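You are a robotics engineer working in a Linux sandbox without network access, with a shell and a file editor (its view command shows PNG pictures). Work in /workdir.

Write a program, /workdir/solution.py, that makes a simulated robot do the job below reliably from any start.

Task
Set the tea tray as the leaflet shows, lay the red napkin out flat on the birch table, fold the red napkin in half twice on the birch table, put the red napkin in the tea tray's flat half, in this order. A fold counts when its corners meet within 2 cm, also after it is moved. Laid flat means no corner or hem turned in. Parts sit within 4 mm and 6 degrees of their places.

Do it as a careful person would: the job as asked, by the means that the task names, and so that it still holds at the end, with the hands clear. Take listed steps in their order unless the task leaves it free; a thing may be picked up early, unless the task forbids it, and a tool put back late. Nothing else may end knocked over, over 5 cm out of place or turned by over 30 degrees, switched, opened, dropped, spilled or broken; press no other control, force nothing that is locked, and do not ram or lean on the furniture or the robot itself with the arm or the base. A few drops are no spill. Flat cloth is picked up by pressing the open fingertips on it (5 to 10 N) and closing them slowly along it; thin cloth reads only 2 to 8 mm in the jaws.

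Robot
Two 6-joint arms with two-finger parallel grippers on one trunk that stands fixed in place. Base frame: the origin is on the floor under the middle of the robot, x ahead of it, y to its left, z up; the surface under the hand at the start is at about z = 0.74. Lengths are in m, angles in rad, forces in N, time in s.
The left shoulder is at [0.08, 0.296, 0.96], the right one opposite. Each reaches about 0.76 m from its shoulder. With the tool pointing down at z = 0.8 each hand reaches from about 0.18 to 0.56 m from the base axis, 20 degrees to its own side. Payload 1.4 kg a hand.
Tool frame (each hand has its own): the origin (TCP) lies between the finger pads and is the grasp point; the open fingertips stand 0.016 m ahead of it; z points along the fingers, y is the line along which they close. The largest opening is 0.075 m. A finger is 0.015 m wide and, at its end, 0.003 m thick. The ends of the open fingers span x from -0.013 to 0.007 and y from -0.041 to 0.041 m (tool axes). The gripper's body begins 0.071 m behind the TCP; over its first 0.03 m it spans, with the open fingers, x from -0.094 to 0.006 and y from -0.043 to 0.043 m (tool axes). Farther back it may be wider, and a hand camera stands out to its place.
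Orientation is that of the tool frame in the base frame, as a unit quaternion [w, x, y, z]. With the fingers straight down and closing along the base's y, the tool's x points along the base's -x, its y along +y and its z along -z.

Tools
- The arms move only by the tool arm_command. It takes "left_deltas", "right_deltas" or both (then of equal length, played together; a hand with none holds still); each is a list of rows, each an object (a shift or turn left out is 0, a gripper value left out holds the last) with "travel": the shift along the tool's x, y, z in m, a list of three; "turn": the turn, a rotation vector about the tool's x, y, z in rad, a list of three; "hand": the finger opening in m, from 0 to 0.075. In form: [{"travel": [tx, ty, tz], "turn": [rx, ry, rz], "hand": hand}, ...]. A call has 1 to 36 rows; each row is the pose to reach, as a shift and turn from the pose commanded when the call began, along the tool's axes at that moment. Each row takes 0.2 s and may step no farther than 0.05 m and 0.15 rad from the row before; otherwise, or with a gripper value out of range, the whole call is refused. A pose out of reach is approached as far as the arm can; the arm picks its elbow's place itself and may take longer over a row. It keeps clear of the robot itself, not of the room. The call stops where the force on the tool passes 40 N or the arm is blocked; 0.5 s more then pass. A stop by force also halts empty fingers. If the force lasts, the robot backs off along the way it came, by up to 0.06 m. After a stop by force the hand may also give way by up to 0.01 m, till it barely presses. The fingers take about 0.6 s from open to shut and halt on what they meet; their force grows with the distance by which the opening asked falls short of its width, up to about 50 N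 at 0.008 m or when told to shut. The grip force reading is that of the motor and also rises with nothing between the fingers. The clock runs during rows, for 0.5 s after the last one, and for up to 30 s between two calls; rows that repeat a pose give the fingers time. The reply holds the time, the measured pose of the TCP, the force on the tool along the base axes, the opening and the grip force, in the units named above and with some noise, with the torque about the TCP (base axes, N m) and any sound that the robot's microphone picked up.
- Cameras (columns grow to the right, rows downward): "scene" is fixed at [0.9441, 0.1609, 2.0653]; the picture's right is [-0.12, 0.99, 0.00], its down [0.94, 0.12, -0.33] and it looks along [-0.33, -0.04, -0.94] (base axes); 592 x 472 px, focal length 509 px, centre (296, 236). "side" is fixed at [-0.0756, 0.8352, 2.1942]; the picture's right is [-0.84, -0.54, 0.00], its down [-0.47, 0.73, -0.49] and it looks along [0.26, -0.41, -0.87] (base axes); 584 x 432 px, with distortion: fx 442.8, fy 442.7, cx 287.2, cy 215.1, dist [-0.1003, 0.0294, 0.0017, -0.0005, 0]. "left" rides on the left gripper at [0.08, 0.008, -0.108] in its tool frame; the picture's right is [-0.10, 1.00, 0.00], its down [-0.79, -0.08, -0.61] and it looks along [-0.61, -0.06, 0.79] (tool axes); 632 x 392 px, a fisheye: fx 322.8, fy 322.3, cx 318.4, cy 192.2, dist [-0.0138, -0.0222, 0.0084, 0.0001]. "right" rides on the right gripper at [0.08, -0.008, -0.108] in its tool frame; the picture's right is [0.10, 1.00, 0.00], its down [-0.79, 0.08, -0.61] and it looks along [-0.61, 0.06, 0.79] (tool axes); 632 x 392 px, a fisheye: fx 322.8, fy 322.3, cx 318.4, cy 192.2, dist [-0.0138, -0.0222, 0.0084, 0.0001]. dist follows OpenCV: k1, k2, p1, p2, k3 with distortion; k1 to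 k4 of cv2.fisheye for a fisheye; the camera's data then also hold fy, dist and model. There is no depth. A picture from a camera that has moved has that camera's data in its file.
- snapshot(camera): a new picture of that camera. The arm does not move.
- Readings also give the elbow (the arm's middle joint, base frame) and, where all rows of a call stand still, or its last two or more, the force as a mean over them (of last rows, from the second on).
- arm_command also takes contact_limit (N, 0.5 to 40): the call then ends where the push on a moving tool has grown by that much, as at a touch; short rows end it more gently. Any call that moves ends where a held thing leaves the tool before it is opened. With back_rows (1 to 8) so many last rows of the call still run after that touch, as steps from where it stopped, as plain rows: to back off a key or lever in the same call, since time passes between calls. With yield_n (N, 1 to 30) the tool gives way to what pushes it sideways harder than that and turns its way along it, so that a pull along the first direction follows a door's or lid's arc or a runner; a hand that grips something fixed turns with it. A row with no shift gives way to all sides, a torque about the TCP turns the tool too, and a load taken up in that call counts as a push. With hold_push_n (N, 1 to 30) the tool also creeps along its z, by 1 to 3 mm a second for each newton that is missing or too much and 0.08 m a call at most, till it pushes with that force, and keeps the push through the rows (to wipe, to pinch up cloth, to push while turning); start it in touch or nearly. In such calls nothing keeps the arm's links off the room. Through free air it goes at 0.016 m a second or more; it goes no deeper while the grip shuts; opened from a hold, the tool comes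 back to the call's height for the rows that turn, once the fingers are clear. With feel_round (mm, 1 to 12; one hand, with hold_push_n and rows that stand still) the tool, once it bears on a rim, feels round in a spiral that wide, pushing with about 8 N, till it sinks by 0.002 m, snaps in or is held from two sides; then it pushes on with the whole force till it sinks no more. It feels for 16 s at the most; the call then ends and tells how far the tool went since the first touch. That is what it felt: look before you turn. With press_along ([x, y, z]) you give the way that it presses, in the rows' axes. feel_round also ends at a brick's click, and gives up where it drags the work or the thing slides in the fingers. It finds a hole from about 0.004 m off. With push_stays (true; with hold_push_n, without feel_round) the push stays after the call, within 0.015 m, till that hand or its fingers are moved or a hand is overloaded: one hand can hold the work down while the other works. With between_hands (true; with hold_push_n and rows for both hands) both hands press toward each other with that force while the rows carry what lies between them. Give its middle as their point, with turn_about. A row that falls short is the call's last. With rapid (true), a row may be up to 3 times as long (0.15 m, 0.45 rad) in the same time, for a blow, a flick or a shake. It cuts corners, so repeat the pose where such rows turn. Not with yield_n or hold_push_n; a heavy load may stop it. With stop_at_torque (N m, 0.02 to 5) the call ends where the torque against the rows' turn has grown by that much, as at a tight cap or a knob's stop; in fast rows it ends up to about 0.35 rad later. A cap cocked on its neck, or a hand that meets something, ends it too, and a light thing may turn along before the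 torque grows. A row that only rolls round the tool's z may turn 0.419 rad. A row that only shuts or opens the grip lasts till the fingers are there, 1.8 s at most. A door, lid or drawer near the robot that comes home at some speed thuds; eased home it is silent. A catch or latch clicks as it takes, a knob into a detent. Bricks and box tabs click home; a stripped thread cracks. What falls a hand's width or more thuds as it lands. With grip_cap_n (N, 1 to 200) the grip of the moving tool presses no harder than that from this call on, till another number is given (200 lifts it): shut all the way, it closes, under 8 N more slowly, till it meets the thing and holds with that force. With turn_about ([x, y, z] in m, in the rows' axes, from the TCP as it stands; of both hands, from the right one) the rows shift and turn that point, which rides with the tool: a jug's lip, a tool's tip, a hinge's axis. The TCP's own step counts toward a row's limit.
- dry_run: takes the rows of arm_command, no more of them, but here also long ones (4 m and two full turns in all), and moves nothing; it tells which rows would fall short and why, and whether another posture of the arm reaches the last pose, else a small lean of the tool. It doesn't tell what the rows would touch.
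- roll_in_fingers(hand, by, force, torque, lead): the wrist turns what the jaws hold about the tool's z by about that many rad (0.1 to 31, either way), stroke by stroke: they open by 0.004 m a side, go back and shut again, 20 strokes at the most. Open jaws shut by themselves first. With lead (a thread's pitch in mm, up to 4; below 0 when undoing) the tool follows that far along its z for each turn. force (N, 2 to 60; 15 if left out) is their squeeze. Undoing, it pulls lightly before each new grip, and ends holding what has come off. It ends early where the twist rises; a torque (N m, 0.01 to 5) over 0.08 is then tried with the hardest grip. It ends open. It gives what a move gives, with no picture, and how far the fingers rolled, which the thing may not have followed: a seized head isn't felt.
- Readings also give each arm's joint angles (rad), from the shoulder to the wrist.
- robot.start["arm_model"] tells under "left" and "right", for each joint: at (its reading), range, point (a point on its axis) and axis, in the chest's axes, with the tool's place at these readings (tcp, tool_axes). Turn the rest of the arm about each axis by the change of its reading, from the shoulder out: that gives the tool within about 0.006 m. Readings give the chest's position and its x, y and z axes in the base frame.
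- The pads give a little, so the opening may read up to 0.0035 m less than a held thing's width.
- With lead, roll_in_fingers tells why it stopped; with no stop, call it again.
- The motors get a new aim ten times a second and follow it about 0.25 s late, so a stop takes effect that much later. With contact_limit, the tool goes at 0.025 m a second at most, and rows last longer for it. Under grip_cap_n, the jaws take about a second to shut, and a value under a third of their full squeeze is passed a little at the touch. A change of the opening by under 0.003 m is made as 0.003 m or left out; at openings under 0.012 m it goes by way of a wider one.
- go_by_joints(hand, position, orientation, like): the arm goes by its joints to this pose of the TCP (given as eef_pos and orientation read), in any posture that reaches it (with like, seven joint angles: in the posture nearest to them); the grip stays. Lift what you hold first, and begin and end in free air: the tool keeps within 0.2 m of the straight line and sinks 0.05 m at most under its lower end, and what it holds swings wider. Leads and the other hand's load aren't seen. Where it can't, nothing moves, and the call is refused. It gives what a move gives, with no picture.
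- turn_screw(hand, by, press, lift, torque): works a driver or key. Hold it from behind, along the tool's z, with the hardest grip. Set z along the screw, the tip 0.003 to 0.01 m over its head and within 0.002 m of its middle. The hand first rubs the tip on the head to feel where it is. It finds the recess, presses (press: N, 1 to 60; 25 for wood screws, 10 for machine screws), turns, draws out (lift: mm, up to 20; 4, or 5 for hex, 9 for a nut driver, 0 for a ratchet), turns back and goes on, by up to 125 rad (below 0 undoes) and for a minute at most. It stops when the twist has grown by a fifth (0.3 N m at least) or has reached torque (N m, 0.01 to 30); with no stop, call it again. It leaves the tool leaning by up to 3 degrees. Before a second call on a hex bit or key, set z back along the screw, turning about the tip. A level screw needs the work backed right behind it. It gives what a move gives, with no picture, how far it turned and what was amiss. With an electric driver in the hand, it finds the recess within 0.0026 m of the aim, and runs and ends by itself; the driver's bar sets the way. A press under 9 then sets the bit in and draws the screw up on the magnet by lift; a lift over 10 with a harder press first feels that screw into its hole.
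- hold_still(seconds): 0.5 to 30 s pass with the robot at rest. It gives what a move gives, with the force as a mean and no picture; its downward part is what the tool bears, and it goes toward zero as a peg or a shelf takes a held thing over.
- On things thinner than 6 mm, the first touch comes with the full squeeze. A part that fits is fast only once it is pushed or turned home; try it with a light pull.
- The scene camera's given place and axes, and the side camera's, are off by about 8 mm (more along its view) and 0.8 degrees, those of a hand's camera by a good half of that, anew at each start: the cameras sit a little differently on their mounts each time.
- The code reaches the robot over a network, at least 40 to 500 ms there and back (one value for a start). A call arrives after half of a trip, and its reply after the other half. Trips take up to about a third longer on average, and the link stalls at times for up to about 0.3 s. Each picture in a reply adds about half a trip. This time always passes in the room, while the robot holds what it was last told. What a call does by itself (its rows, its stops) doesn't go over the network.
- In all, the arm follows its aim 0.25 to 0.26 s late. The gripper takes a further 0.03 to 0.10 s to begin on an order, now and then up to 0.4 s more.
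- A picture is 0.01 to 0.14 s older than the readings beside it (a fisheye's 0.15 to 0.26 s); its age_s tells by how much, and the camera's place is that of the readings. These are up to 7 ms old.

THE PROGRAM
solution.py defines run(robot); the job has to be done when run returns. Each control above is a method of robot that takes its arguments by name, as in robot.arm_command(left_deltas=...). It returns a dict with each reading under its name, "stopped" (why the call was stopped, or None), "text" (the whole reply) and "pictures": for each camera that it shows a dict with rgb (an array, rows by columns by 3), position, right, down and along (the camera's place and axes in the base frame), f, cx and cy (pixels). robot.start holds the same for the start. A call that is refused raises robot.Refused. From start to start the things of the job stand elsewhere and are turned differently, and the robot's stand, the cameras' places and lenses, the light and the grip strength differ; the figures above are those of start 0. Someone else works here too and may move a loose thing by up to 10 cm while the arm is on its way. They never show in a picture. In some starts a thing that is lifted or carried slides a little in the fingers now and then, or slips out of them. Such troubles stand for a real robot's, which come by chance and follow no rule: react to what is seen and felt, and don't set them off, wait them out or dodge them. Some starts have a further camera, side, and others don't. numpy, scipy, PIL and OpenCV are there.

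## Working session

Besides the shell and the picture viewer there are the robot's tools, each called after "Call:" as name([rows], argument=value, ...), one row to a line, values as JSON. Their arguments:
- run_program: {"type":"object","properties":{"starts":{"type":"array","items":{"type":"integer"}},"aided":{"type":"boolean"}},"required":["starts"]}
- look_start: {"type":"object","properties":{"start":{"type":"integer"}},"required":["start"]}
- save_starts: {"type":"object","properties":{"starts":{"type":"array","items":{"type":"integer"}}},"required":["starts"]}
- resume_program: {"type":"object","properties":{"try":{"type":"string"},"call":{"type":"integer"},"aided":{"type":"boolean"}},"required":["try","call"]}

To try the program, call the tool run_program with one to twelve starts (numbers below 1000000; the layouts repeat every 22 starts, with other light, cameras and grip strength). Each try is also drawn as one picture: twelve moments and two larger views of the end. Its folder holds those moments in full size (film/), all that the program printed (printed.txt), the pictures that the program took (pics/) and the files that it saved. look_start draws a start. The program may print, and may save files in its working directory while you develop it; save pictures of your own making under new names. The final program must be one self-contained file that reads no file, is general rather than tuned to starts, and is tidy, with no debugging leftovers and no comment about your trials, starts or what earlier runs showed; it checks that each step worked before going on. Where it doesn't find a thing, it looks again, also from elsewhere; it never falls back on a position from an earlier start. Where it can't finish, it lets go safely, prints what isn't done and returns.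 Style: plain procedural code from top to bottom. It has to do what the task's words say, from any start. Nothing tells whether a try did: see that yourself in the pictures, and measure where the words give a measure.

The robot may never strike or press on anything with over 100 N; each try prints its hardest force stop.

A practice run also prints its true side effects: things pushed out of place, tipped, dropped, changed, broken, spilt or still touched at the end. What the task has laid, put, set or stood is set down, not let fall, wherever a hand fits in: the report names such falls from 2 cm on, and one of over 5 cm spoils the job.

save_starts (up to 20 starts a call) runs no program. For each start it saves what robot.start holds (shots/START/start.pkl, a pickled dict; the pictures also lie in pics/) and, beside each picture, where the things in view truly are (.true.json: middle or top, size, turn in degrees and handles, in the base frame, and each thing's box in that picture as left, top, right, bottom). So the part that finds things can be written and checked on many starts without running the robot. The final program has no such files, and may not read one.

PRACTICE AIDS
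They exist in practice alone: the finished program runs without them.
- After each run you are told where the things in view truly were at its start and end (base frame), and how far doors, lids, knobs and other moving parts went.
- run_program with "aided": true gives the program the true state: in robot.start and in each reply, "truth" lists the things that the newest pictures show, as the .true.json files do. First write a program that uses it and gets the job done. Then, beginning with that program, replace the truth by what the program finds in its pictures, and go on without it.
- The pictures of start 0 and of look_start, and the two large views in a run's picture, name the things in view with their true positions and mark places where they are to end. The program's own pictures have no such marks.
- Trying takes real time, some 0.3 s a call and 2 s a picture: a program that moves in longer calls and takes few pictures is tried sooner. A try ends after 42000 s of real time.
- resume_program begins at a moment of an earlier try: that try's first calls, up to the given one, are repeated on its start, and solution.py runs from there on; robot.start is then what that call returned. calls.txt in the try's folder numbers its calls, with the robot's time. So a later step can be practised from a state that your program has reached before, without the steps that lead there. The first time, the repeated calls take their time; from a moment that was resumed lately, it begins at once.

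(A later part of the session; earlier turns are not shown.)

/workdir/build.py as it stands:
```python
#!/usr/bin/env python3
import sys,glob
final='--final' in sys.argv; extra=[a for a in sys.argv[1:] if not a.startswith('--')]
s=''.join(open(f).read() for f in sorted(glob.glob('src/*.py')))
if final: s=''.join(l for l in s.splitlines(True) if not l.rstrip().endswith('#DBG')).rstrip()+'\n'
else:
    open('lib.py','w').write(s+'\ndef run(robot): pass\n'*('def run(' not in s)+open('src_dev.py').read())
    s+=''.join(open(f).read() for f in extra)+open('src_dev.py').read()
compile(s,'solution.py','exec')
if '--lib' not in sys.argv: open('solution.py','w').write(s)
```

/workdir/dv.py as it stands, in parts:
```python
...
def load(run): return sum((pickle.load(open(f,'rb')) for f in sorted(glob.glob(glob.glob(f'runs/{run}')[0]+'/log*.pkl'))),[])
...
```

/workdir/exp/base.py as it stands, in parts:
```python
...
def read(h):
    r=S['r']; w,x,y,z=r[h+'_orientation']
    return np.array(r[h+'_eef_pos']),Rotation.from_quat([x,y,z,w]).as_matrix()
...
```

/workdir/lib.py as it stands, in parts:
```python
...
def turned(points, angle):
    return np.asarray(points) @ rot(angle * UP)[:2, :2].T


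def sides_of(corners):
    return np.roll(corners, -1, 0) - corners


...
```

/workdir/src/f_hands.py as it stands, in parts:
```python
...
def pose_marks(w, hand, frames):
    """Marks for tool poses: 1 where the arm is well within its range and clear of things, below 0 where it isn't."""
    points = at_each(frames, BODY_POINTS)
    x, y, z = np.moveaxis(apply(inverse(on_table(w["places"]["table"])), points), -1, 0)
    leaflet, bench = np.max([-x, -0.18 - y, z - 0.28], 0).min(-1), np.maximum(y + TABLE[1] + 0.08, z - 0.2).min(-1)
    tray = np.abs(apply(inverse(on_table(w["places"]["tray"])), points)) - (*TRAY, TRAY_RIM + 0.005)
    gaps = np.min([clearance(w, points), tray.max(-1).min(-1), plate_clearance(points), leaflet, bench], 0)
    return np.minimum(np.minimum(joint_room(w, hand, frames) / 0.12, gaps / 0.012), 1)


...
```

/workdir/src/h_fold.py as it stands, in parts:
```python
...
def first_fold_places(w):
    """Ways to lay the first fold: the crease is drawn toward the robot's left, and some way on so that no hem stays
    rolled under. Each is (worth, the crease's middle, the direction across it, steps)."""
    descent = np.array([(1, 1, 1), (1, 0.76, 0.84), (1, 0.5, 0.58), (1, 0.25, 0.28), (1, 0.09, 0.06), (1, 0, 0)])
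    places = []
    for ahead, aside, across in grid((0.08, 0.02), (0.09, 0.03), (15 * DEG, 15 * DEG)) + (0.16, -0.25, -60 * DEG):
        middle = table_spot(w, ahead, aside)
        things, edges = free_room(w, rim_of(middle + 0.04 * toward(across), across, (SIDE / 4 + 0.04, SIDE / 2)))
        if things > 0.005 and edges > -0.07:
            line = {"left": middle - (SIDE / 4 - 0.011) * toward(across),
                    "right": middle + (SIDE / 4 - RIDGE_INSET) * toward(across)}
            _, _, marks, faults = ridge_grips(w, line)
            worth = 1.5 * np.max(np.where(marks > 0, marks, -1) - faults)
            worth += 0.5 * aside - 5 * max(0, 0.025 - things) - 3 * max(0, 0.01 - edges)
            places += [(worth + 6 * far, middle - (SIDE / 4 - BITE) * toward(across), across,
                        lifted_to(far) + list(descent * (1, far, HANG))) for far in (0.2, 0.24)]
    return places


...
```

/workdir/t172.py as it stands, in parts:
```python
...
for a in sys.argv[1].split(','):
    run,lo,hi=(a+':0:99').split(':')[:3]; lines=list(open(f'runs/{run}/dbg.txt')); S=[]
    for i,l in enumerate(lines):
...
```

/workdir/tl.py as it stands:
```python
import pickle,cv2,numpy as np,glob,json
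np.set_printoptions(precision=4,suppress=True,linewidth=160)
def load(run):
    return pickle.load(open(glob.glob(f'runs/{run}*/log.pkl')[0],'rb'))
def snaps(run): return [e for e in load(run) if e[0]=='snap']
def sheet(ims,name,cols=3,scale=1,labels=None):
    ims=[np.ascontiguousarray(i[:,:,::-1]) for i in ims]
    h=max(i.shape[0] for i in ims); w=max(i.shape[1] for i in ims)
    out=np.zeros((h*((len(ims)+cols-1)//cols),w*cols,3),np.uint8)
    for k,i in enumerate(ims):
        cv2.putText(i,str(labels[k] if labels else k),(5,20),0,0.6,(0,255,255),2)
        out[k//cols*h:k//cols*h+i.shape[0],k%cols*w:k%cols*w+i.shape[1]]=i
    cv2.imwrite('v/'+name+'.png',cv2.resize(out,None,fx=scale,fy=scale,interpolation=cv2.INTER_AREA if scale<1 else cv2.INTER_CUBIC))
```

```bash
cd /workdir && sed -i 's/(\*TRAY, TRAY_RIM + 0.005)/(*TRAY, TRAY_RIM + 0.003)/' src/f_hands.py && sed -i 's/worth = 1.5 \* np.max(np.where(marks > 0, marks, -1) - faults)/worth = 2.2 * np.max(np.where(marks > 0, marks, -1) - faults)/' src/h_fold.py && ./build.py --lib; python3 t95.py 141,142,145,146 | cut -c1-220
```

```text
396 [0.63 0.17] [ 0.17 -0.27] -2 4s 2.59 {l:[(-92,10),(-152,40)],r:[(88,20),(30,40)]} tw[-2,0] ac-60 M[0.21,-0.34] | 0.30 {l:[(-60,44),(-90,45)],r:[(-60,35),(-90,20)]}
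398 [0.64 0.18] [ 0.18 -0.27] 2 4s 2.37 {l:[(-268,20),(12,39)],r:[(-268,20),(-3,35)]} tw[-2,-17] ac-75 M[0.18,-0.25] | 0.38 {l:[(-75,40),(-90,41)],r:[(-255,40),(90,24)]}
399 [0.63 0.11] [ 0.19 -0.29] 4 3s 2.06 {l:[(-86,0),(-150,40)],r:[(-266,10),(65,31)]} tw[0,35] ac-60 M[0.24,-0.22] | 0.38 {l:[(-60,40),(-90,41)],r:[(-240,40),(90,24)]}
400 [0.74 0.12] [ 0.18 -0.27] -4 2s 3.72 {l:[(85,20),(30,35)],r:[(85,10),(30,36)]} tw[0,0] ac-60 M[0.14,-0.19] | 0.48 {l:[(-60,40),(-90,41)],r:[(-240,40),(90,24)]}
401 [0.73 0.12] [ 0.19 -0.28] -1 2s 3.40 {l:[(89,20),(30,35)],r:[(89,10),(30,36)]} tw[0,0] ac-60 M[0.14,-0.22] | 0.48 {l:[(-60,40),(-90,41)],r:[(-240,40),(90,24)]}
402 [0.73 0.17] [ 0.19 -0.27] -4 2s 3.96 {l:[(88,10),(30,35)],r:[(88,10),(30,36)]} tw[0,0] ac-60 M[0.16,-0.22] | 0.48 {l:[(-60,40),(-90,41)],r:[(-240,40),(90,24)]}
403 [0.78 0.08] [ 0.18 -0.28] -1 1s none
404 [0.68 0.06] [ 0.17 -0.28] -3 3s 1.98 {l:[(-92,20),(-130,41)],r:[(88,20),(-20,30)]} tw[35,-34] ac-76 M[0.15,-0.19] | 0.46 {l:[(-76,40),(-90,41)],r:[(-256,40),(90,24)]}
405 [0.64 0.17] [ 0.2  -0.27] 2 5s 3.07 {l:[(-88,10),(-150,40)],r:[(-268,10),(48,34)]} tw[0,18] ac-60 M[0.24,-0.25] | 0.13 {l:[(-60,35),(-90,36)],r:[(-240,40),(90,24)]}
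406 [0.64 0.22] [ 0.2  -0.27] 8 4s 3.20 {l:[(-82,10),(-132,34)],r:[(-262,0),(30,35)]} tw[17,0] ac-60 M[0.24,-0.31] | 0.13 {l:[(-60,35),(-90,36)],r:[(-240,40),(90,24)]}
407 [0.74 0.11] [ 0.16 -0.28] -0 3s 2.70 {l:[(-91,30),(-132,39)],r:[(89,10),(30,36)]} tw[18,0] ac-60 M[0.13,-0.19] | 0.47 {l:[(-60,40),(-90,41)],r:[(-240,40),(90,24)]}
408 [0.68 0.13] [ 0.17 -0.28] 2 4s 3.20 {l:[(-87,0),(-150,36)],r:[(-267,0),(48,35)]} tw[0,17] ac-60 M[0.2,-0.22] | 0.48 {l:[(-60,40),(-90,41)],r:[(-240,40),(90,24)]}
409 [0.68 0.12] [ 0.18 -0.29] 6 3s 2.94 {l:[(-84,10),(-150,36)],r:[(-264,0),(30,35)]} tw[0,0] ac-60 M[0.22,-0.22] | 0.48 {l:[(-60,40),(-90,41)],r:[(-240,40),(90,24)]}
410 [0.68 0.24] [ 0.17 -0.29] 4 4s 3.64 {l:[(-266,20),(30,36)],r:[(-266,20),(12,35)]} tw[0,-17] ac-60 M[0.17,-0.31] | 0.48 {l:[(-60,40),(-90,41)],r:[(-240,40),(90,24)]}
411 [0.64 0.12] [ 0.19 -0.27] -3 5s 2.52 {l:[(87,10),(15,36)],r:[(87,20),(-3,35)]} tw[0,-17] ac-75 M[0.18,-0.19] | 0.38 {l:[(-75,40),(-90,41)],r:[(-255,40),(90,24)]}
412 [0.68 0.17] [ 0.17 -0.28] 0 3s 3.54 {l:[(-89,10),(-150,36)],r:[(-269,0),(30,35)]} tw[0,0] ac-60 M[0.2,-0.25] | 0.48 {l:[(-60,40),(-90,41)],r:[(-240,40),(90,24)]}
413 [0.63 0.17] [ 0.2  -0.26] 17 3s 2.79 {l:[(-73,10),(-152,40)],r:[(-253,20),(30,40)]} tw[-1,0] ac-60 M[0.21,-0.34] | 0.24 {l:[(-60,44),(-90,45)],r:[(-60,35),(-90,20)]}
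414 [0.63 0.12] [ 0.19 -0.28] 2 5s 2.16 {l:[(-88,0),(-150,40)],r:[(-268,10),(65,31)]} tw[0,35] ac-60 M[0.24,-0.22] | 0.13 {l:[(-60,35),(-90,36)],r:[(-240,40),(90,24)]}
415 [0.67 0.22] [ 0.21 -0.27] 2 3s 3.87 {l:[(-268,20),(30,35)],r:[(-268,10),(30,36)]} tw[0,0] ac-60 M[0.2,-0.31] | 0.48 {l:[(-60,40),(-90,41)],r:[(-240,40),(90,24)]}
416 [0.67 0.12] [ 0.19 -0.27] 5 3s 2.85 {l:[(-85,10),(-132,35)],r:[(-265,10),(12,34)]} tw[18,-17] ac-60 M[0.2,-0.19] | 0.48 {l:[(-60,40),(-90,41)],r:[(-240,40),(90,24)]}
417 [0.68 0.17] [ 0.18 -0.28] 3 3s 3.30 {l:[(-268,20),(15,40)],r:[(-268,10),(15,36)]} tw[0,0] ac-75 M[0.21,-0.19] | 0.48 {l:[(-75,40),(-90,41)],r:[(-255,40),(90,24)]}
429 [0.74 0.11] [ 0.19 -0.27] -2 2s 3.15 {l:[(88,20),(30,35)],r:[(88,10),(30,36)]} tw[0,0] ac-60 M[0.14,-0.19] | 0.47 {l:[(-60,40),(-90,41)],r:[(-240,40),(90,24)]}
462 [0.63 0.17] [ 0.18 -0.28] 1 3s 2.57 {l:[(-89,10),(-150,40)],r:[(-269,20),(65,30)]} tw[0,35] ac-61 M[0.24,-0.25] | 0.38 {l:[(-61,40),(-90,41)],r:[(-241,40),(90,24)]}
463 [0.73 0.13] [ 0.17 -0.28] 2 2s 3.59 {l:[(-88,20),(-132,44)],r:[(-268,20),(30,40)]} tw[17,0] ac-60 M[0.13,-0.22] | 0.48 {l:[(-60,40),(-90,41)],r:[(-240,40),(90,24)]}
464 [0.64 0.18] [ 0.2  -0.27] 6 4s 2.64 {l:[(-84,10),(-150,36)],r:[(-264,20),(30,40)]} tw[0,0] ac-60 M[0.19,-0.34] | 0.24 {l:[(-60,44),(-90,45)],r:[(-60,35),(-90,20)]}
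465 [0.64 0.12] [ 0.17 -0.28] 0 3s 2.12 {l:[(-90,0),(-150,36)],r:[(-270,0),(65,35)]} tw[0,35] ac-60 M[0.22,-0.22] | 0.38 {l:[(-60,40),(-90,41)],r:[(-240,40),(90,24)]}
466 [0.74 0.12] [ 0.2  -0.27] 4 3s 2.60 {l:[(-87,30),(-132,39)],r:[(-267,10),(30,36)]} tw[18,0] ac-60 M[0.13,-0.19] | 0.48 {l:[(-60,40),(-90,41)],r:[(-240,40),(90,24)]}
467 [0.73 0.12] [ 0.16 -0.28] -0 2s 3.33 {l:[(-90,20),(-132,39)],r:[(90,10),(30,36)]} tw[18,0] ac-60 M[0.13,-0.22] | 0.48 {l:[(-60,40),(-90,41)],r:[(-240,40),(90,24)]}
468 [0.73 0.17] [ 0.2  -0.27] -7 2s 3.80 {l:[(84,20),(30,36)],r:[(84,10),(30,36)]} tw[0,0] ac-60 M[0.16,-0.25] | 0.48 {l:[(-60,40),(-90,41)],r:[(-240,40),(90,24)]}
469 [0.78 0.08] [ 0.2  -0.27] 1 1s none
470 [0.68 0.06] [ 0.17 -0.28] -3 3s 1.93 {l:[(-94,20),(-150,35)],r:[(86,0),(30,35)]} tw[0,0] ac-60 M[0.2,-0.19] | 0.46 {l:[(-60,40),(-90,41)],r:[(-240,40),(90,24)]}
471 [0.64 0.18] [ 0.2  -0.27] -2 5s 2.84 {l:[(87,10),(15,36)],r:[(87,20),(-3,35)]} tw[0,-17] ac-75 M[0.18,-0.28] | 0.38 {l:[(-75,40),(-90,41)],r:[(-255,40),(90,24)]}
472 [0.64 0.22] [ 0.2  -0.29] 8 5s 2.87 {l:[(-261,20),(30,36)],r:[(-261,20),(27,36)]} tw[0,-3] ac-60 M[0.22,-0.28] | 0.38 {l:[(-60,40),(-90,41)],r:[(-240,40),(90,24)]}
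473 [0.74 0.11] [ 0.18 -0.27] -0 3s 2.63 {l:[(89,30),(30,35)],r:[(89,10),(30,36)]} tw[0,0] ac-60 M[0.14,-0.19] | 0.47 {l:[(-60,40),(-90,41)],r:[(-240,40),(90,24)]}
474 [0.67 0.13] [ 0.19 -0.27] 1 4s 3.10 {l:[(-89,10),(-132,35)],r:[(-269,10),(30,36)]} tw[18,0] ac-60 M[0.2,-0.22] | 0.48 {l:[(-60,40),(-90,41)],r:[(-240,40),(90,24)]}
476 [0.68 0.22] [ 0.2  -0.27] 2 3s 3.69 {l:[(-267,10),(30,36)],r:[(-267,20),(12,35)]} tw[0,-17] ac-60 M[0.17,-0.31] | 0.48 {l:[(-60,40),(-90,41)],r:[(-240,40),(90,24)]}
477 [0.64 0.12] [ 0.18 -0.3 ] 7 3s 2.48 {l:[(-83,0),(-150,40)],r:[(-263,10),(48,34)]} tw[0,17] ac-60 M[0.24,-0.22] | 0.13 {l:[(-60,35),(-90,36)],r:[(-240,40),(90,24)]}
478 [0.68 0.17] [ 0.2  -0.29] 9 3s 3.20 {l:[(-81,0),(-132,35)],r:[(-261,0),(48,35)]} tw[18,18] ac-60 M[0.2,-0.22] | 0.48 {l:[(-60,40),(-90,41)],r:[(-240,40),(90,24)]}
480 [0.64 0.12] [ 0.17 -0.28] 3 3s 2.22 {l:[(-86,0),(-150,40)],r:[(-266,10),(65,31)]} tw[0,35] ac-60 M[0.24,-0.22] | 0.14 {l:[(-60,40),(-90,41)],r:[(-240,35),(90,20)]}
482 [0.67 0.12] [ 0.18 -0.28] 4 4s 2.88 {l:[(-86,10),(-132,35)],r:[(-266,10),(12,34)]} tw[17,-18] ac-60 M[0.2,-0.19] | 0.48 {l:[(-60,40),(-90,41)],r:[(-240,40),(90,24)]}
483 [0.68 0.17] [ 0.21 -0.27] 9 3s 3.19 {l:[(-82,0),(-132,35)],r:[(-262,0),(48,35)]} tw[17,17] ac-60 M[0.2,-0.22] | 0.48 {l:[(-60,40),(-90,41)],r:[(-240,40),(90,24)]}
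490 [0.73 0.17] [ 0.19 -0.27] 9 2s 3.71 {l:[(-81,10),(-132,39)],r:[(-261,10),(30,36)]} tw[18,0] ac-60 M[0.15,-0.25] | 0.48 {l:[(-60,40),(-90,41)],r:[(-240,40),(90,24)]}
492 [0.68 0.06] [ 0.18 -0.26] -5 4s 2.48 {l:[(84,20),(15,35)],r:[(84,20),(12,35)]} tw[0,-2] ac-75 M[0.16,-0.16] | 0.46 {l:[(-75,40),(-90,41)],r:[(-255,40),(90,24)]}
```

```bash
cd /workdir; cat t136.py | head -30; python3 t136.py 141,142,145,146 | cut -c1-200
```

```text
# per-layer corner offsets (mm) after fold 1, fold 2, tray. cached in corn.pkl
from dv import *
import sys,dv,os
C=pickle.load(open('corn.pkl','rb')) if os.path.exists('corn.pkl') else {}
A=[]
for d in sum([sorted(glob.glob(f'runs/{r}*')) for r in sys.argv[1].split(',')],[]):
    run=d[5:]
    if run not in C:
        S=[(int(l.split()[1]),l.split()[2],float(l.split()[6])) for l in open(d+'/dbg.txt') if l.startswith('SHOT') and 'sides' in l]; out=[]
        if any(t=='fold1' or t=='fold2' for c,t,o in S):
            for c,t,o in S:
                w=state(run,c); T=alltruth(dv._L[run][0][:40]); n=w['robot'].truth['red napkin']
                p=apply(on_table(w['places']['table'])@inverse(on_table(np.r_[T['birch table']['top'][:2],0])),n['own_corners'])
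                out.append((t,o,p,[hand_pose(w,h) for h in HANDS],w.get('trail')))
        C[run]=out; dv._L.clear()
    S=C[run]; tags=[s[0] for s in S]
    if 'fold1' not in tags or 'flat' not in tags: continue
    k=tags.index('fold1'); flat=[s for s in S[:k] if s[0]=='flat'][-1][2]; _,_,p,_,tr=S[k]; al=turned(tr,np.pi/2)
    far=np.argsort(-p[:,:2]@al); o=[]
    for pair in (far[:2],far[2:]): o+=list(pair[np.argsort(flat[pair,0])])   # far-bottom, far-top, near-bottom, near-top
    F=lambda v:' '.join('%3.0f'%x for x in np.ravel(v)*1000)
    B=np.array([tr,al]).T; row=[(p[o[1]]-p[o[0]])[:2]@B,(p[o[3]]-p[o[2]])[:2]@B]
    s=f'{run[:3]} {run[9:]} {"".join(map(str,o))} F1 far {F(row[0])} near {F(row[1])}'
    for tag in ('fold2','tray'):
        q=[x for x in S if x[0]==tag and x[1]<.42]
        if not q: continue
        _,_,p,_,t2=q[-1]
        if tag=='tray': t2=toward(np.pi)
        B=np.array([turned(t2,np.pi/2),t2]).T; r=[(p[i]-p[o[0]])[:2]@B for i in (o[1],o[3],o[2])]; row+=r
        s+=f' | {tag[:2]} '+' ,'.join(F(x) for x in r)+f' g{cdist(p,p).max()*1000:.0f}'
141 396 3021 F1 far  -1   3 near  -2  11 | fo  -1  -8 ,  5 -12 ,  8  -3 g15 | tr   2  -4 ,  6 -12 ,  8  -4 g16
141 398 3021 F1 far -13   6 near  -0  11 | fo  -4  -3 , 11 -21 ,  8  -4 g25 | tr   1  -2 , 10 -17 ,  9  -5 g21
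141 399 3021 F1 far  -5   5 near  -4  16 | fo   2  -6 ,  1 -12 ,  4   6 g20 | tr   2  -5 , -4 -14 , -2   3 g19
141 400 3021 F1 far  -1   2 near  -1   9 | fo   1  -2 , -3  -2 ,  1   2 g8 | tr   3  -1 , -5  -8 , -2   1 g13
141 401 3021 F1 far  -1   4 near   4   2 | fo   2  -1 , -1   4 , -1   1 g8 | tr   3   0 ,-10  -5 ,-10  -4 g15
141 402 3021 F1 far  -3  -3 near  -2   6 | fo  -2  -4 , -4  -2 , -2   3 g8 | tr   2  -4 , -5  -7 , -3   1 g11
141 403 0132 F1 far  12  -8 near  -1  -6
141 404 3021 F1 far  -7  -3 near   1   6 | fo  -2  -2 , -7   3 , -2   4 g9 | tr   2  -2 , -8  -0 , -5   3 g12
141 405 3021 F1 far  -7   3 near   4   8 | fo  -1  -8 , -5  -7 , -5  -1 g12 | tr   3  -4 , -5  -9 , -6  -3 g14
141 406 3021 F1 far  -8   2 near   1   0 | fo  -3  -3 ,  4  -7 ,  5 -10 g11 | tr   2  -4 ,  4  -7 ,  2  -5 g9
141 407 3021 F1 far -23  28 near   7  55
142 408 3021 F1 far  -8   4 near  -3  10 | fo  -3   3 , -4   6 ,  0   6 g7 | tr  -1   3 ,  0   6 ,  4   5 g7
142 409 3021 F1 far  -9   2 near  -6  13 | fo  -4  -7 ,  5 -15 ,  8   1 g19 | tr  -1  -4 , -1 -19 ,  5  -3 g21
142 410 3021 F1 far   0   4 near  -1   7 | fo   1  -3 , -1   0 ,  7   4 g10 | tr   4  -2 ,  0   2 ,  4   5 g8
142 411 3021 F1 far -19   9 near   2  14 | fo  -7  -2 ,  7 -25 ,  4  -2 g27 | tr   0   0 ,  4 -16 ,  1  -2 g17
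142 412 3021 F1 far   0  -1 near  -4   6 | fo   3  -5 , -3   5 ,  4   7 g12 | tr   5  -3 , -1   0 ,  1   5 g9
142 413 3021 F1 far  -1   6 near   1  10 | fo   2  -1 ,  1  -1 ,  2  -0 g5 | tr   3  -0 ,  1  -6 ,  1  -1 g8
142 414 2310 F1 far   2  -2 near   1   3 | fo  -2  -2 , -1  -2 , -2   1 g3 | tr   1  -2 , -6  -2 , -5   4 g9
142 415 3021 F1 far  20  13 near  17  16 | fo  40   3 , 63 -25 ,-37   2 g104
142 416 3021 F1 far  -4   3 near  -1  10 | fo  98 -73 ,100 -89 , 10   4 g134
142 417 3021 F1 far -19   5 near  -0  14 | fo  -6  -4 ,  1 -13 , -0   1 g14 | tr   1  -3 , -2  -5 , -0   2 g7
142 429 3021 F1 far  -3   2 near   3   7 | fo   3  -4 , -7   4 , -4   6 g15 | tr   8  -2 , -4  -7 , -6   1 g15
145 462 3021 F1 far  -1  -0 near  -2  10 | fo  -3  -8 ,  3 -13 ,  4   1 g17 | tr   2  -6 , -3 -11 , -2  -0 g16
145 463 3021 F1 far  -3  -1 near  -0   6 | fo   1  -7 ,  5  -1 ,  7   2 g11 | tr  -0  -6 ,-12  -8 ,-10  -1 g16
145 464 3021 F1 far  -0  16 near   9  22 | fo  -4   7 , -5   8 , -5   0 g10 | tr  -3   5 , -2   7 ,  1   2 g9
145 465 3021 F1 far  -2   3 near  -3  11 | fo   3 -17 ,  0  -7 ,  4   2 g19 | tr   5 -13 , -8 -12 , -5   2 g18
145 466 3021 F1 far  -5   3 near  -4  13 | fo  -6  -4 ,  8  -8 , 13  -1 g19 | tr   0  -3 ,-42  14 ,-32  26 g46
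145 467 3021 F1 far  -2   5 near   2   8 | fo   4  -4 ,  3   2 ,  4   3 g8 | tr   2  -4 ,  0 -22 , -1  -1 g23
145 468 1203 F1 far  19   1 near   1   3 | fo   4   4 , -6   3 , -3  -3 g10 | tr   1   6 , -4   5 , -0   2 g9
145 469 3021 F1 far  -5   2 near  -5  13 | fo   5  -9 , 25 -20 , 25   0 g37
145 470 3021 F1 far  -2   2 near  -1   6 | fo 101 -59 ,108 -75 , 10   2 g131
145 471 3021 F1 far  -2   3 near  -3  11 | fo   3  -3 ,  6 -12 ,  9  -0 g16 | tr   2  -3 , -2 -12 ,  1  -2 g15
145 472 3021 F1 far   5  -3 near   4  -2
145 473 3021 F1 far  -4   3 near   1  10
146 474 3021 F1 far  -5   3 near  -3  10 | fo  -0  -6 ,  6  -7 ,  7  -1 g10 | tr   2  -0 ,  3 -11 ,  4  -1 g12
146 476 3021 F1 far   0   1 near  -1   9 | fo   2  -4 , -5  -1 ,  0   3 g11 | tr   2  -2 , -5  -7 , -2   1 g11
146 477 3021 F1 far  -3   2 near   2  12 | fo   3  -5 ,  9  -9 , 10  -2 g13 | tr   2  -1 ,  4 -12 ,  5  -2 g13
146 478 3021 F1 far  -2   0 near   1   5 | fo   8 -12 ,  0  -3 ,  0  -1 g14 | tr   7  -7 , -3  -6 , -2  -2 g11
146 480 3021 F1 far -19  -1 near  -1  10 | fo   6 -14 , -1 -12 , -4  10 g26 | tr   3 -11 , -8 -10 ,-10   6 g21
146 482 3021 F1 far   1   2 near  -4   7 | fo   2  -8 ,  6 -10 ,  8   1 g12 | tr   4  -5 ,  3 -11 ,  3   0 g12
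146 483 3021 F1 far -11   2 near  -3  11 | fo   5 -53 , 14  -6 , 19  -1 g54
146 490 3201 F1 far  -3   1 near  -1   1 | fo   5 -23 , 12 -15 , 14  -8 g24 | tr  11 -18 ,  7 -14 ,  7  -1 g21
146 492 3021 F1 far   3  -2 near   1   4 | fo -14  14 ,-223  47 ,-231  52 g237
mean  -4   3  -0   9   0  -5   1  -6   3   1   2  -3  -3  -7  -1   1
std    7   4   3   4   4   6   5   8   5   4   3   4   8   8   7   5
```

```bash
cd /workdir && cat > t181.py <<'E'
from dv import *
C=pickle.load(open('corn.pkl','rb'))
for run,S in C.items():
    if run[:3] not in('141','142','144','145','146'): continue
    tags=[s[0] for s in S]
    if 'fold1' not in tags or 'flat' not in tags: continue
    k=tags.index('fold1'); flat=[s for s in S[:k] if s[0]=='flat'][-1][2]; _,_,p,_,tr=S[k]; al=turned(tr,np.pi/2)
    far=np.argsort(-p[:,:2]@al); o=[]
    for pair in (far[:2],far[2:]): o+=list(pair[np.argsort(flat[pair,0])])
    F=lambda v:' '.join('%3.0f'%x for x in np.ravel(v)*1000)
    B=np.array([tr,al]).T; row=[(p[o[1]]-p[o[0]])[:2]@B,(p[o[3]]-p[o[2]])[:2]@B]
    L=open(f'runs/{run}/dbg.txt').read(); L=L[:L.index('\n  fold ')]
    q=flat[[o[0],o[1],o[3],o[2]]]
    print(run[:3],run[9:],"".join(map(str,o)),F(row),'| lays',L.count('  taut'),'sides',F(np.linalg.norm(sides_of(q[:,:2]),axis=1)),'diag',F(np.linalg.norm(q[:2,:2]-q[2:,:2],axis=1)),'z',F(q[:,2]-.74),'area %.3f'%[s for s in S[:k] if s[0]=='flat'][-1][1])
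E
python3 t181.py
```

```text
141 396 3021  -1   3  -2  11 | lays 1 sides 314 311 311 308 diag 435 445 z   1   1   7   1 area 1.000
141 398 3021 -13   6  -0  11 | lays 1 sides 313 310 305 305 diag 432 440 z   1   1   6   1 area 0.980
141 399 3021  -5   5  -4  16 | lays 0 sides 307 302 307 311 diag 427 441 z   1   1   6   1 area 0.980
141 400 3021  -1   2  -1   9 | lays 1 sides 313 304 312 308 diag 432 442 z  11   2   6   1 area 0.990
141 401 3021  -1   4   4   2 | lays 1 sides 313 312 307 304 diag 434 440 z   1   1   3   1 area 0.970
141 402 3021  -3  -3  -2   6 | lays 1 sides 313 305 310 306 diag 438 435 z   5   3   6   1 area 0.990
141 403 0132  12  -8  -1  -6 | lays 1 sides 306 307 315 306 diag 442 431 z  11   1   1   3 area 0.980
141 404 3021  -7  -3   1   6 | lays 1 sides 313 309 307 308 diag 439 437 z   1   1   4   1 area 0.980
141 405 3021  -7   3   4   8 | lays 1 sides 315 306 308 306 diag 435 439 z   1   1   7   1 area 1.000
141 406 3021  -8   2   1   0 | lays 1 sides 313 309 310 306 diag 437 438 z   6   1   1   1 area 0.990
141 407 3021 -23  28   7  55 | lays 0 sides 315 302 313 313 diag 432 446 z   1   1   7   1 area 1.000
142 408 3021  -8   4  -3  10 | lays 1 sides 315 312 311 308 diag 438 444 z   1   1   3   1 area 0.990
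142 409 3021  -9   2  -6  13 | lays 0 sides 314 307 311 308 diag 433 444 z   3   1   8   1 area 0.990
142 410 3021   0   4  -1   7 | lays 1 sides 315 307 312 305 diag 430 446 z   1   1   4   1 area 0.990
142 411 3021 -19   9   2  14 | lays 1 sides 315 311 308 305 diag 434 442 z   1   1   1   1 area 1.000
142 412 3021   0  -1  -4   6 | lays 1 sides 315 310 309 307 diag 436 442 z   1   1   3   1 area 0.990
142 413 3021  -1   6   1  10 | lays 2 sides 309 313 309 306 diag 429 445 z  10   1   2   1 area 1.000
142 414 2310   2  -2   1   3 | lays 1 sides 307 310 315 308 diag 440 438 z   1   1   1   1 area 1.000
142 415 3021  20  13  17  16 | lays 1 sides 310 310 307 301 diag 427 442 z   5   1   3   1 area 0.990
142 416 3021  -4   3  -1  10 | lays 1 sides 314 311 311 307 diag 434 445 z   1   1   1   1 area 0.990
142 417 3021 -19   5  -0  14 | lays 1 sides 314 311 313 309 diag 435 448 z   1   1   1   2 area 1.000
142 429 3021  -3   2   3   7 | lays 1 sides 315 308 310 307 diag 435 442 z   1   1   5   1 area 1.000
144 440 3021  -1   3  -0  12 | lays 0 sides 314 309 309 307 diag 432 444 z   1   1   8   1 area 1.000
144 441 2310   1  -2  -2  -5 | lays 1 sides 310 315 314 308 diag 445 436 z   1   1   1   1 area 0.990
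144 442 3021   1   3  -0  12 | lays 1 sides 313 308 312 305 diag 431 444 z   1   1   6   1 area 1.000
144 443 3021  -1  -2  -1   6 | lays 0 sides 314 310 312 312 diag 439 444 z   1   1   6   1 area 1.000
144 444 3021  -2   2  -1   9 | lays 1 sides 315 307 307 306 diag 431 442 z   1   1   9   1 area 0.990
144 447 3021  -5   3  -6  12 | lays 1 sides 313 305 311 312 diag 435 442 z   1   1   8   1 area 0.990
144 448 3021  -5   1  -5   8 | lays 1 sides 313 312 312 312 diag 439 444 z   1   1   4   1 area 0.980
144 453 3021  -4  -1  -6  10 | lays 0 sides 312 303 310 310 diag 433 441 z   3   1   8   1 area 0.980
144 455 3021   1   1   6   8 | lays 1 sides 315 308 310 306 diag 434 442 z   1   1   3   1 area 1.000
144 459 2310  -1  -5  -1  -4 | lays 1 sides 308 312 314 308 diag 445 434 z   1   2   1   1 area 0.980
144 460 3021  -1  -2   2   8 | lays 0 sides 312 303 302 309 diag 433 433 z   1   1   1   1 area 0.980
145 462 3021  -1  -0  -2  10 | lays 1 sides 310 309 311 310 diag 439 439 z   1   1   9   1 area 0.990
145 463 3021  -3  -1  -0   6 | lays 1 sides 311 307 312 305 diag 437 437 z   1   1   3   1 area 0.990
145 464 3021  -0  16   9  22 | lays 1 sides 315 309 311 309 diag 432 448 z   1   1   7   1 area 0.990
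145 465 3021  -2   3  -3  11 | lays 1 sides 315 309 312 309 diag 436 445 z   1   1   6   1 area 1.000
145 466 3021  -5   3  -4  13 | lays 1 sides 315 306 311 309 diag 435 443 z   1   2   7   1 area 0.990
145 467 3021  -2   5   2   8 | lays 1 sides 315 306 310 304 diag 434 440 z   1   1   3   1 area 0.970
145 468 1203  19   1   1   3 | lays 1 sides 314 315 316 306 diag 440 444 z   6   1   1   1 area 1.000
145 469 3021  -5   2  -5  13 | lays 1 sides 314 305 306 310 diag 429 444 z   1   1  18   1 area 0.990
145 470 3021  -2   2  -1   6 | lays 1 sides 314 311 308 306 diag 434 442 z   1   1   4   1 area 1.000
145 471 3021  -2   3  -3  11 | lays 0 sides 314 309 309 307 diag 432 444 z   1   1   5   1 area 0.980
145 472 3021   5  -3   4  -2 | lays 2 sides 312 311 311 303 diag 436 438 z  15   1   1   1 area 1.000
145 473 3021  -4   3   1  10 | lays 1 sides 314 307 307 306 diag 432 441 z   1   1   8   1 area 1.000
146 474 3021  -5   3  -3  10 | lays 1 sides 313 311 311 305 diag 436 441 z   1   1   2   1 area 0.990
146 476 3021   0   1  -1   9 | lays 1 sides 312 309 315 308 diag 435 445 z   1   1   4   1 area 1.000
146 477 3021  -3   2   2  12 | lays 1 sides 315 311 315 309 diag 440 444 z   1   1   1   1 area 1.000
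146 478 3021  -2   0   1   5 | lays 1 sides 310 312 313 305 diag 438 438 z   1   1   1   1 area 0.980
146 480 3021 -19  -1  -1  10 | lays 1 sides 310 310 314 307 diag 439 438 z   1  11   1   1 area 0.990
146 482 3021   1   2  -4   7 | lays 0 sides 314 311 311 310 diag 437 443 z   1   1   1   1 area 0.990
146 483 3021 -11   2  -3  11 | lays 1 sides 315 308 310 307 diag 434 443 z   1   1   1   1 area 0.990
146 490 3201  -3   1  -1   1 | lays 4 sides 307 312 311 306 diag 438 437 z   7   1   1   1 area 0.980
146 492 3021   3  -2   1   4 | lays 1 sides 315 311 309 308 diag 436 443 z   1   1   4   1 area 0.990
```

```bash
cd /workdir && cat src/g_lay.py
```

```text
# ---------------------------------------------------------------- laying the napkin flat

MIDDLE = -0.295                            # the napkin is worked on this far from the table's middle line
PATIENCE = 2900                            # after so many seconds of the job, laying it flat is given up
PATIENCE = 1300  #DBG
LAYING = [(0.1, 0, 0.05), (0.4, 0.115, 0.16), (0.7, 0.23, 0.23), (1, 0.355, 0.255), (1, 0.275, 0.18), (1, 0.195, 0.1),
          (1, 0.12, 0.06), (1, 0.057, 0.048), (1, 0, 0)]


def table_spot(w, ahead, aside):
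    """A spot given by its distance from the table's near edge and from its middle line."""
    return apply(on_table(w["places"]["table"]), (ahead - TABLE[0], aside, 0))[:2]


def table_coords(w, spots):
    """The distances of spots from the table's near edge and from its middle line."""
    return turned(np.asarray(spots) - w["places"]["table"][:2], -w["places"]["table"][2]) + (TABLE[0], 0)


def rim_of(middle, angle, halves):
    """Points round a rectangle."""
    points = grid((1, 0.25), (1, 0.25))
    return middle + turned(points[np.abs(points).max(1) == 1] * halves, angle)


def free_room(w, spots):
    """How far some spots keep from the tray, the drying board and the leaflet; and from the table's edges."""
    tray, board, table = (turned(spots - w["places"][name][:2], -w["places"][name][2]) for name in ("tray", "board", "table"))
    things = [np.max(np.abs(tray) - TRAY, -1), np.max(np.abs(board) - BOARD, -1), np.max((0, -0.18) - table, -1)]
    return np.min(things), np.min(np.array(TABLE) - np.abs(table))


def crease_spots(middle, across, reach):
    """The hands' spots on a line: the left hand's to the left, as seen along the direction `across`."""
    return {hand: middle + side * reach * toward(across + np.pi / 2) for hand, side in zip(HANDS, (1, -1))}


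def taking_mark(w, spots, closing):
    """How well the hands can pinch the cloth at their spots, closing in a direction."""
    askew = {hand: (hand in spots) * (8 * wrapped(TURNS, np.pi) ** 2 + SLIDING) for hand in HANDS}
    which, _, marks = stances(w, spots, {hand: closing for hand in spots}, askew)
    return np.max(np.where(marks > 0, marks, -np.inf) - np.add.outer(*(askew[hand][which[hand]] for hand in HANDS)) / 2)


def tipped(trail, angle):
    """The rotation vector that tilts fingers which point down toward a direction."""
    return angle * np.cross(np.r_[toward(trail), 0], UP)


def plan_lay(w, spots, closings):
    """The best way to hang the napkin up by spots on two opposite hems, whichever hand takes which, and to draw it over
    the table toward the near edge: a mark and the routes."""
    plans, ahead = [], w["places"]["table"][2]
    for hands in (HANDS, HANDS[::-1]):
        taken = dict(zip(hands, spots))
        turn = wrapped(ahead - bearing(taken["left"] - taken["right"]) + np.pi / 2)
        choices = [(-0.3 * (hands != HANDS) - 3 * abs(aside) - 0.3 * abs(tip_over),
                    crease_spots(table_spot(w, -0.012, MIDDLE + aside), ahead, SIDE / 2 - 0.015),
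                    {hand: ahead for hand in HANDS}, turn, toward(ahead), tipped(ahead, tip_over), LAYING)
                   for aside, tip_over in grid((0.02, 0.02), (30 * DEG, 15 * DEG))]
        plans.append(plan_carry(w, taken, dict(zip(hands, closings)), choices, (4, 4, 1, 0.5), 0.032))
    return max(plans, key=lambda plan: plan[0])


def lay_by_hem(w, red, routes):
    """Hang the napkin up and draw it down onto the table; and if enough of it lies there to hold the rest, on over the
    near edge, so that the end beyond the fingers falls open. False if it couldn't be taken."""
    if not take_cloth(w, red, routes, 7):
        return False
    along = unit(routes["left"][-1][:3, 3] - routes["right"][-1][:3, 3])
    slack = {hand: route[:1] + [shifted(step, -0.02 * side * along) for step in route[1:-1]]
             for (hand, route), side in zip(sorted(routes.items()), (1, -1))}
    held = carry(w, slack, 0.15, 0.014)
    rows = map_axes(w)[0] > table_spot(w, 0.13, MIDDLE)[0]
    lying = np.sum(red_map(w, take(w, w["fixed"][0]))[rows] > 0) * CELL ** 2 / SIDE
    print("  lying", held, round(lying * 1000))  #DBG
    share = np.clip((lying - 0.06) / 0.03, 0.15, 1) if held else 0.15
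    ends = {hand: shifted(route[-1], (aim(w, hand) - route[-2])[:3, 3] + (1 - share) * (route[-2] - route[-1])[:3, 3] * (1, 1, 0))
            for hand, route in routes.items()}
    move_hands(w, {hand: [between(aim(w, hand), shifted(end, 0.025 * UP), 0.8), end] for hand, end in ends.items()}, 0.08, rest=2)
    shot(w, "laid", HANDS)  #DBG
    withdraw(w, HANDS, 0.03)
    return True


def full_square(outline):
    """The corners that the napkin would have if all of its outline that isn't turned in stayed where it is."""
    def corners_of(x):
        return x[:2] + np.array([(0, 0), (1, 0), (1, 1), (0, 1)]) @ toward(x[2:]) * SIDE

    def misfit(x):
        gaps = beyond(corners_of(x), outline) / 0.003
        return np.r_[np.where(gaps > 0, gaps / 2, np.tanh(gaps / 2)), (x[3] - x[2] - np.pi / 2) / DEG / 2]

    corners = four_corners(outline)
    starts = [np.r_[corner, angle, angle + np.pi / 2] for corner, side in zip(corners, bearing(sides_of(corners)))
              for angle in (side, side - 8 * DEG)]
    return corners_of(min((least_squares(misfit, start, max_nfev=30) for start in starts), key=lambda found: found.cost).x)


def is_flat(outline, curled=False):
    """Whether an outline is that of the whole napkin: four full, straight hems that end in sharp corners, or in
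    `curled` ones, which stand up a little and so look blunt."""
    corners = four_corners(outline)
    sharp = corner_marks(outline)[0][(tips_of(outline)[:, None] + np.arange(-4, 5)) % len(outline)].max(1)
    return (max(cdist(corners, outline).min(1).max(), np.abs(beyond(corners, outline)).max()) < 0.0135 + 0.002 * curled
            and (curled or sharp.min() > 0.16) and np.linalg.norm(sides_of(corners), axis=1).min() > SIDE - 0.011)


def side_is_flat(outline, facing):
    """Whether the side of an outline that faces a direction is full and straight, with square corners."""
    corners = four_corners(outline)
    corners = np.roll(corners, -np.argmax((corners + sides_of(corners) / 2) @ toward(facing)), 0)
    sides, points = sides_of(corners), outline[beyond(corners[:2], outline) < 0.08]
    return (np.linalg.norm(sides[0]) > SIDE - 0.016 and cdist(corners[:2], outline).min(1).max() < 0.018
            and np.abs(beyond(corners, points)).max() < 0.016 and np.abs(unit(sides[[1, 3]]) @ unit(sides[0])).max() < 0.2)


def near_side(w, outline):
    """The left and the right end of the side that is nearest to the robot."""
    points = full_square(outline) if area_of(outline) > 0.75 * SIDE ** 2 else outline
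    ahead, aside = table_coords(w, points).T
    return np.array([points[np.argmax(side * aside - 1.2 * ahead)] for side in (1, -1)])


def spread(w, red, outline):
    """Draw a heap out by the near corner on its roomier side."""
    marks, inward = corner_marks(outline)
    ahead, aside = table_coords(w, outline).T
    side = np.sign(MIDDLE - aside.mean())
    corner = max(likely_corners(outline), key=lambda index: marks[index] + 8 * (side * aside[index] - ahead[index]))
    path = [outline[corner] + 0.028 * toward(inward[corner]), table_spot(w, 0.075, MIDDLE - 0.025 + 0.17 * side)]
    slide(w, red, [{hand: path} for hand in HANDS])


def push_over_edge(w, red, outline, depth, back):
    """With a hand near each side, `depth` behind the near hem, stretch the napkin and slide that hem over the table's
    edge, where what is turned under falls open. With `back`, draw it up again."""
    ends, options = near_side(w, outline), []
    along = unit(ends[0] - ends[1])
    behind, aside = cross(outline - ends.mean(0), along), (outline - ends.mean(0)) @ along
    for depth in depth - np.array([0, 0.02, 0.04]):
        gaps = np.abs(behind - min(depth, 0.7 * behind.max()))
        sides = aside[gaps < gaps.min() + 0.004]
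        sides = np.array([sides.max() - 0.04, sides.min() + 0.04])
        stretch = np.clip(0.12 - (sides[0] - sides[1]) / 2, 0.005, 0.03)
        options.append({hand: [ends.mean(0) + side * along + depth * turned(along, -np.pi / 2)]
                        + [table_spot(w, ahead, MIDDLE + side + sign * stretch) for ahead in [0.03] + back * [depth + 0.04]]
                        for hand, side, sign in zip(HANDS, sides, (1, -1))})
    return slide(w, red, options)


def draw_up(w, red, outline, dip):
    """Take the napkin near its far side, let `dip` of its length down over the table's edge, and draw it up again."""
    ahead, aside = table_coords(w, outline).T
    far = ahead[np.abs(aside - aside.mean()) < 0.045]
    far, corners = far[far > far.mean()].min(), four_corners(outline)
    askew = wrapped(bearing(sides_of(corners)[np.argmax((corners + sides_of(corners) / 2)[:, 0])]), np.pi / 2)
    askew *= area_of(outline) > 0.7 * SIDE ** 2
    paths = [[table_spot(w, far - inset, aside.mean()), table_spot(w, max(0.04, min(far, SIDE - dip if dip else far) - inset), aside.mean()),
              table_spot(w, min(SIDE + 0.03, far + 0.115) - inset, MIDDLE + 0.02)] for inset in (0.055, 0.08, 0.105)]
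    slide(w, red, [{"right": path} for path in paths], [np.pi / 2 + askew, np.pi / 2, np.pi / 2])


def lay_by_best_hem(w, red, outline, hems, inset):
    """Lay the napkin by one of `hems`, each a mark and two indices of its outline. False if none could be taken.

    The fingers take the hems on either side of it, clear of the corners, whose tips would stay bent.
    """
    best = (-np.inf, None)
    for mark, first, second in hems[:4]:
        stretches = outline[(np.array([[first], [second]]) + np.outer((-1, 1), np.arange(12, 39))) % len(outline)]
        closings = bearing(stretches[:, -1] - stretches[:, 0])
        worth, routes = plan_lay(w, stretches.mean(1) + inset * toward(closings + (-np.pi / 2, np.pi / 2)), closings)
        print("  hem", round(mark, 2), np.round(table_coords(w, outline[[first, second]]), 2).tolist(), round(worth, 2), routes and describe(routes))  #DBG
        if worth > -1.2:
            best = max(best, (worth + 4 * min(mark, 0.55), routes), key=lambda plan: plan[0])
    return bool(best[1]) and lay_by_hem(w, red, best[1])


def shift_napkin(w, red, outline, middle, turn):
    """Slide the napkin till its middle is at a spot, and turn it, with a hand on each side."""
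    corners = four_corners(outline)
    centre, way = corners.mean(0), middle - corners.mean(0)
    side = np.argmax(sides_of(corners)[:, 1])
    along = sides_of(corners)[side] / 2 - 0.04 * unit(sides_of(corners)[side])
    lead = np.clip(cross(unit(along), way) / 0.15, -0.3, 0.3) * sides_of(corners)[(side + 1) % 4]
    slide(w, red, [{hand: [centre + spot, middle + turned(spot, turn)]
                    for hand, spot in zip(HANDS, (lead + share * along, lead - share * along))} for share in (1, 0.7)])


def turn_napkin(w, red, outline, sense):
    """Give the spread napkin a quarter turn, anticlockwise if `sense` is 1, in two slides with a hand on each side."""
    turn = sense * np.pi / 4
    for _ in range(2):
        centres = np.linspace(outline.mean(0), table_spot(w, 0.185, MIDDLE - 0.01), 3)
        radius = cdist(centres[:1], outline).min() - 0.028
        slide(w, red, [{hand: centres + side * share * radius * toward(np.pi / 2 + lead + np.array([-0.5, 0, 0.5]) * turn)
                        for hand, side in zip(HANDS, (1, -1))} for share in (1, 0.75) for lead in (0, 20 * DEG)])
        red, outline = see_napkin(w)
        shot(w, "turn", w["fixed"][:1])  #DBG
        askew = w["places"]["table"][2] - bearing(sides_of(full_square(outline))[0])
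        turn = sense * min(sense * askew % (np.pi / 2), 60 * DEG)


def needed_turn(outline):
    """1 if a fairly spread napkin is turned in only at its far left corner or its left side, -1 if at the right, else 0."""
    corners, area = four_corners(outline), area_of(outline) / SIDE ** 2
    (ahead, aside), missing = (corners - corners.mean(0)).T, cdist(corners, outline).min(1)
    blunt = np.argmax(missing * (ahead > 0))
    if missing[blunt] > 0.0135 and area > 0.92:
        return np.sign(aside[blunt])
    right, far, left = (int(side_is_flat(outline, facing * np.pi / 2)) for facing in (-1, 0, 1))
    return (right - left) * (area > 0.7 and not far)


def shake_out(w, red, spot):
    """Lift the napkin by its top layer at a spot, so that its folds fall open, and draw it down again. True if it was."""
    trails = w["places"]["table"][2] + np.array([-45, 45]) * DEG
    choices = [(0, table_spot(w, 0.09, MIDDLE - 0.15 * np.sin(trail)), trail) for trail in trails]
    steps = [(0.1, 0, 0.05), (0.5, 0.12, 0.2), (1, 0.24, 0.3), (1, 0.12, 0.15), (1, 0, 0)]
    _, routes = max((plan_carry(w, {hand: spot}, {hand: 0}, [(worth, {hand: end}, {hand: 0}, 0, toward(trail), 0 * UP, steps)
                                                             for worth, end, trail in choices], (0, 0, 0.3, 0.05), 0.015)
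                     for hand in HANDS), key=lambda plan: plan[0])
    print("  shake", round(_, 2), routes and describe(routes))  #DBG
    if not routes or not take_cloth(w, red, routes, 6):
        return False
    carry(w, routes, 0.15)
    withdraw(w, list(routes), 0.03)
    return True


def stroke_corner(w, red, outline):
    """Press shut fingertips on the cloth behind its bluntest corner: one holds it while the other strokes the corner down."""
    corners = full_square(outline)
    blunt = cdist(corners, outline).min(1).argmax()
    inward = bearing(corners[blunt - 2] - corners[blunt])
    spots = corners[blunt] + np.outer((0.05, 0.01), toward(inward))
    mark, routes = max((plan_slide(w, {hand: spots}, [inward] * 2) for hand in HANDS), key=lambda plan: plan[0])
    print("  stroke", round(mark, 2), describe(routes), np.round(cdist(corners, outline).min(1) * 1000), table_coords(w, corners[blunt]))  #DBG
    hand, = routes
    targets = mark > -0.3 and hover(w, {hand: routes[hand][0]}, red, STROKE, True)
    if targets:
        press(w, targets, 4)
        tip, tilt, widths = tip_of(aim(w, hand)), pose(turn=rot(tipped(inward, -3.5 * DEG))), np.linspace(0, 0.056, 11)
        shot(w, "stroke", [hand])  #DBG
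        poses = near_poses(shifted(aim(w, hand), -tip), np.outer(-0.008 - 0.55 * widths, np.r_[toward(inward), 0]))
        play(w, {hand: pose(tip) @ tilt @ poses}, {hand: STROKE + widths})
        shot(w, "stroke", [hand])  #DBG
        withdraw(w, [hand])
        shot(w, "stroke", [hand])  #DBG


def lay_flat(w):
    """Lay the napkin out till it is flat. Returns its map and its outline."""
    done = []
    for _ in range(36):
        red, outline = see_napkin(w)
        area = area_of(outline) / SIDE ** 2
        since = done[len(done) - done[::-1].index("lay"):] if "lay" in done else done
        overhangs, far_side_flat = table_coords(w, outline)[:, 0].min() < 0.004, area > 0.55 and side_is_flat(outline, 0)
        sense, doubled = needed_turn(outline), area < 0.84 and not overhangs
        shot(w, "flat", w["fixed"][:1]); checkpoint(w, "flat%d" % _); corners = four_corners(outline)  #DBG
        print("FLAT", done[-1:], round(area, 3), np.round(np.linalg.norm(sides_of(corners), axis=1) * 1000), np.round(cdist(corners, outline).min(1) * 1000), round(np.abs(beyond(corners, outline)).max() * 1000), "far flat", far_side_flat)  #DBG
        if not overhangs and is_flat(outline, done.count("dip") > 1 and since.count("stroke") > 1):
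            return red, outline
        if w["reading"]["t"] > PATIENCE:
            break
        if not overhangs and is_flat(outline, True) and since.count("stroke") < 2:
            stroke_corner(w, red, outline)
            done.append("stroke")
        elif done[-1:] == ["push"] or far_side_flat and (done[-1:] == ["lay"] or doubled and since.count("dip") < 3):
            draw_up(w, red, outline, 0.12 + 0.025 * ("dip" in since) + 0.035 * doubled)
            done.append("dip")
        elif overhangs and done[-1:] != ["spread"] and done[-3:] != ["draw"] * 3:
            draw_up(w, red, outline, 0)
            done.append("draw")
        elif area < 0.42 and "spread" not in since[-2:]:
            spread(w, red, outline)
            done.append("spread")
        elif sense and since.count("turn") < (2 if area > 0.92 else done.count("lay") > 1 or sense < 0 and "lay" not in done):
            turn_napkin(w, red, outline, sense)
            done.append("turn")
        elif far_side_flat and not doubled and since.count("push") < 2 + since.count("turn"):
            push_over_edge(w, red, outline, 0.085, False)
            done.append("push")
        elif done[-1:] in (["comb"], ["draw"], ["dip"]):
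            laid = lay_by_best_hem(w, red, outline, likely_hems(outline), 0.015 + 0.006 * ("miss" in since))
            done.append("lay" if laid else "miss")
        else:
            if not push_over_edge(w, red, outline, 0.12, True):
                spread(w, red, outline)
            done.append("comb")
    raise RuntimeError("the napkin could not be laid flat")
```

```bash
cd /workdir && cp -r src src_bak26 && ./build.py && python3 -c "import ast;ast.parse(open('solution.py').read())" && grep -c "" solution.py && tail -25 solution.py | head -30
```

```text
2960
    for c in cams: take(w,c)
    t=w['robot'].truth.get('red napkin')
    if not t: print('SHOT',len(w['robot'].log)-len(cams),tag,'t',round(w['robot'].t)); return
    c=np.array(t['own_corners']); I=lambda x: np.round(np.array(x)*1000).astype(int).tolist()
    print('SHOT',len(w['robot'].log)-len(cams),tag,'t',round(w['robot'].t),'open',t['lies_open'],'top',I(t['top_z']-.74),'sides',I(np.linalg.norm(c-np.roll(c,-1,0),axis=1)),'diag',I(np.linalg.norm(c[:2]-c[2:],axis=1)),'z',I(c[:,2]-.74),'w',I([opening(w,'left')*10,opening(w,'right')*10]))
def describe(routes):
    return {h[0]:[tuple(int(x) for x in np.round([(bearing(r[i][:2,1])-np.pi/2)/DEG,np.arccos(-r[i][2,2])/DEG])) for i in (0,-1)] for h,r in routes.items()}
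def resumed(robot,path):
    w=restore(robot,path); w['reading']=robot.hold_still(seconds=.5); settle(w); return w
def run_number(): return int(os.getcwd().split('/')[-1].split('_')[0])
def start_number(): return int(os.getcwd().split('start')[-1].split('_')[0])
def gaps(w):
    if 'red napkin' not in w['robot'].truth: return ''
    c=tcorners(w); return ' '.join(f'{i}{j}:{int(np.linalg.norm(c[i]-c[j])*1000)}' for i in range(4) for j in range(i))
def tell(w,tag,o):
    c=four_corners(o); shot(w,tag,w['fixed'][:1]); print(tag.upper(),gaps(w),np.round(np.linalg.norm(sides_of(c),axis=1)*1000),round(np.abs(beyond(c,o)).max()*1000),round(area_of(o)/SIDE**2,3)); checkpoint(w,tag+'_%d'%(len(w['robot'].log)-1))
_run=run
def run(robot):
    out=sys.stdout; sys.stdout=open('dbg.txt','w',buffering=1); robot=Logged(robot)
    try: _run(robot)
    except Exception: traceback.print_exc(file=sys.stdout); print('CRASH',traceback.format_exc()[-300:],file=out)
    finally:
        part=np.cumsum([len(e[2].get('pictures') or {}) for e in robot.log])//40
        for k in range(part[-1]+1): pickle.dump([e for e,p in zip(robot.log,part) if p==k],open(f'log{k:02d}.pkl','wb'))
        pickle.dump(robot.states,open('states.pkl','wb')); sys.stdout=out
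```

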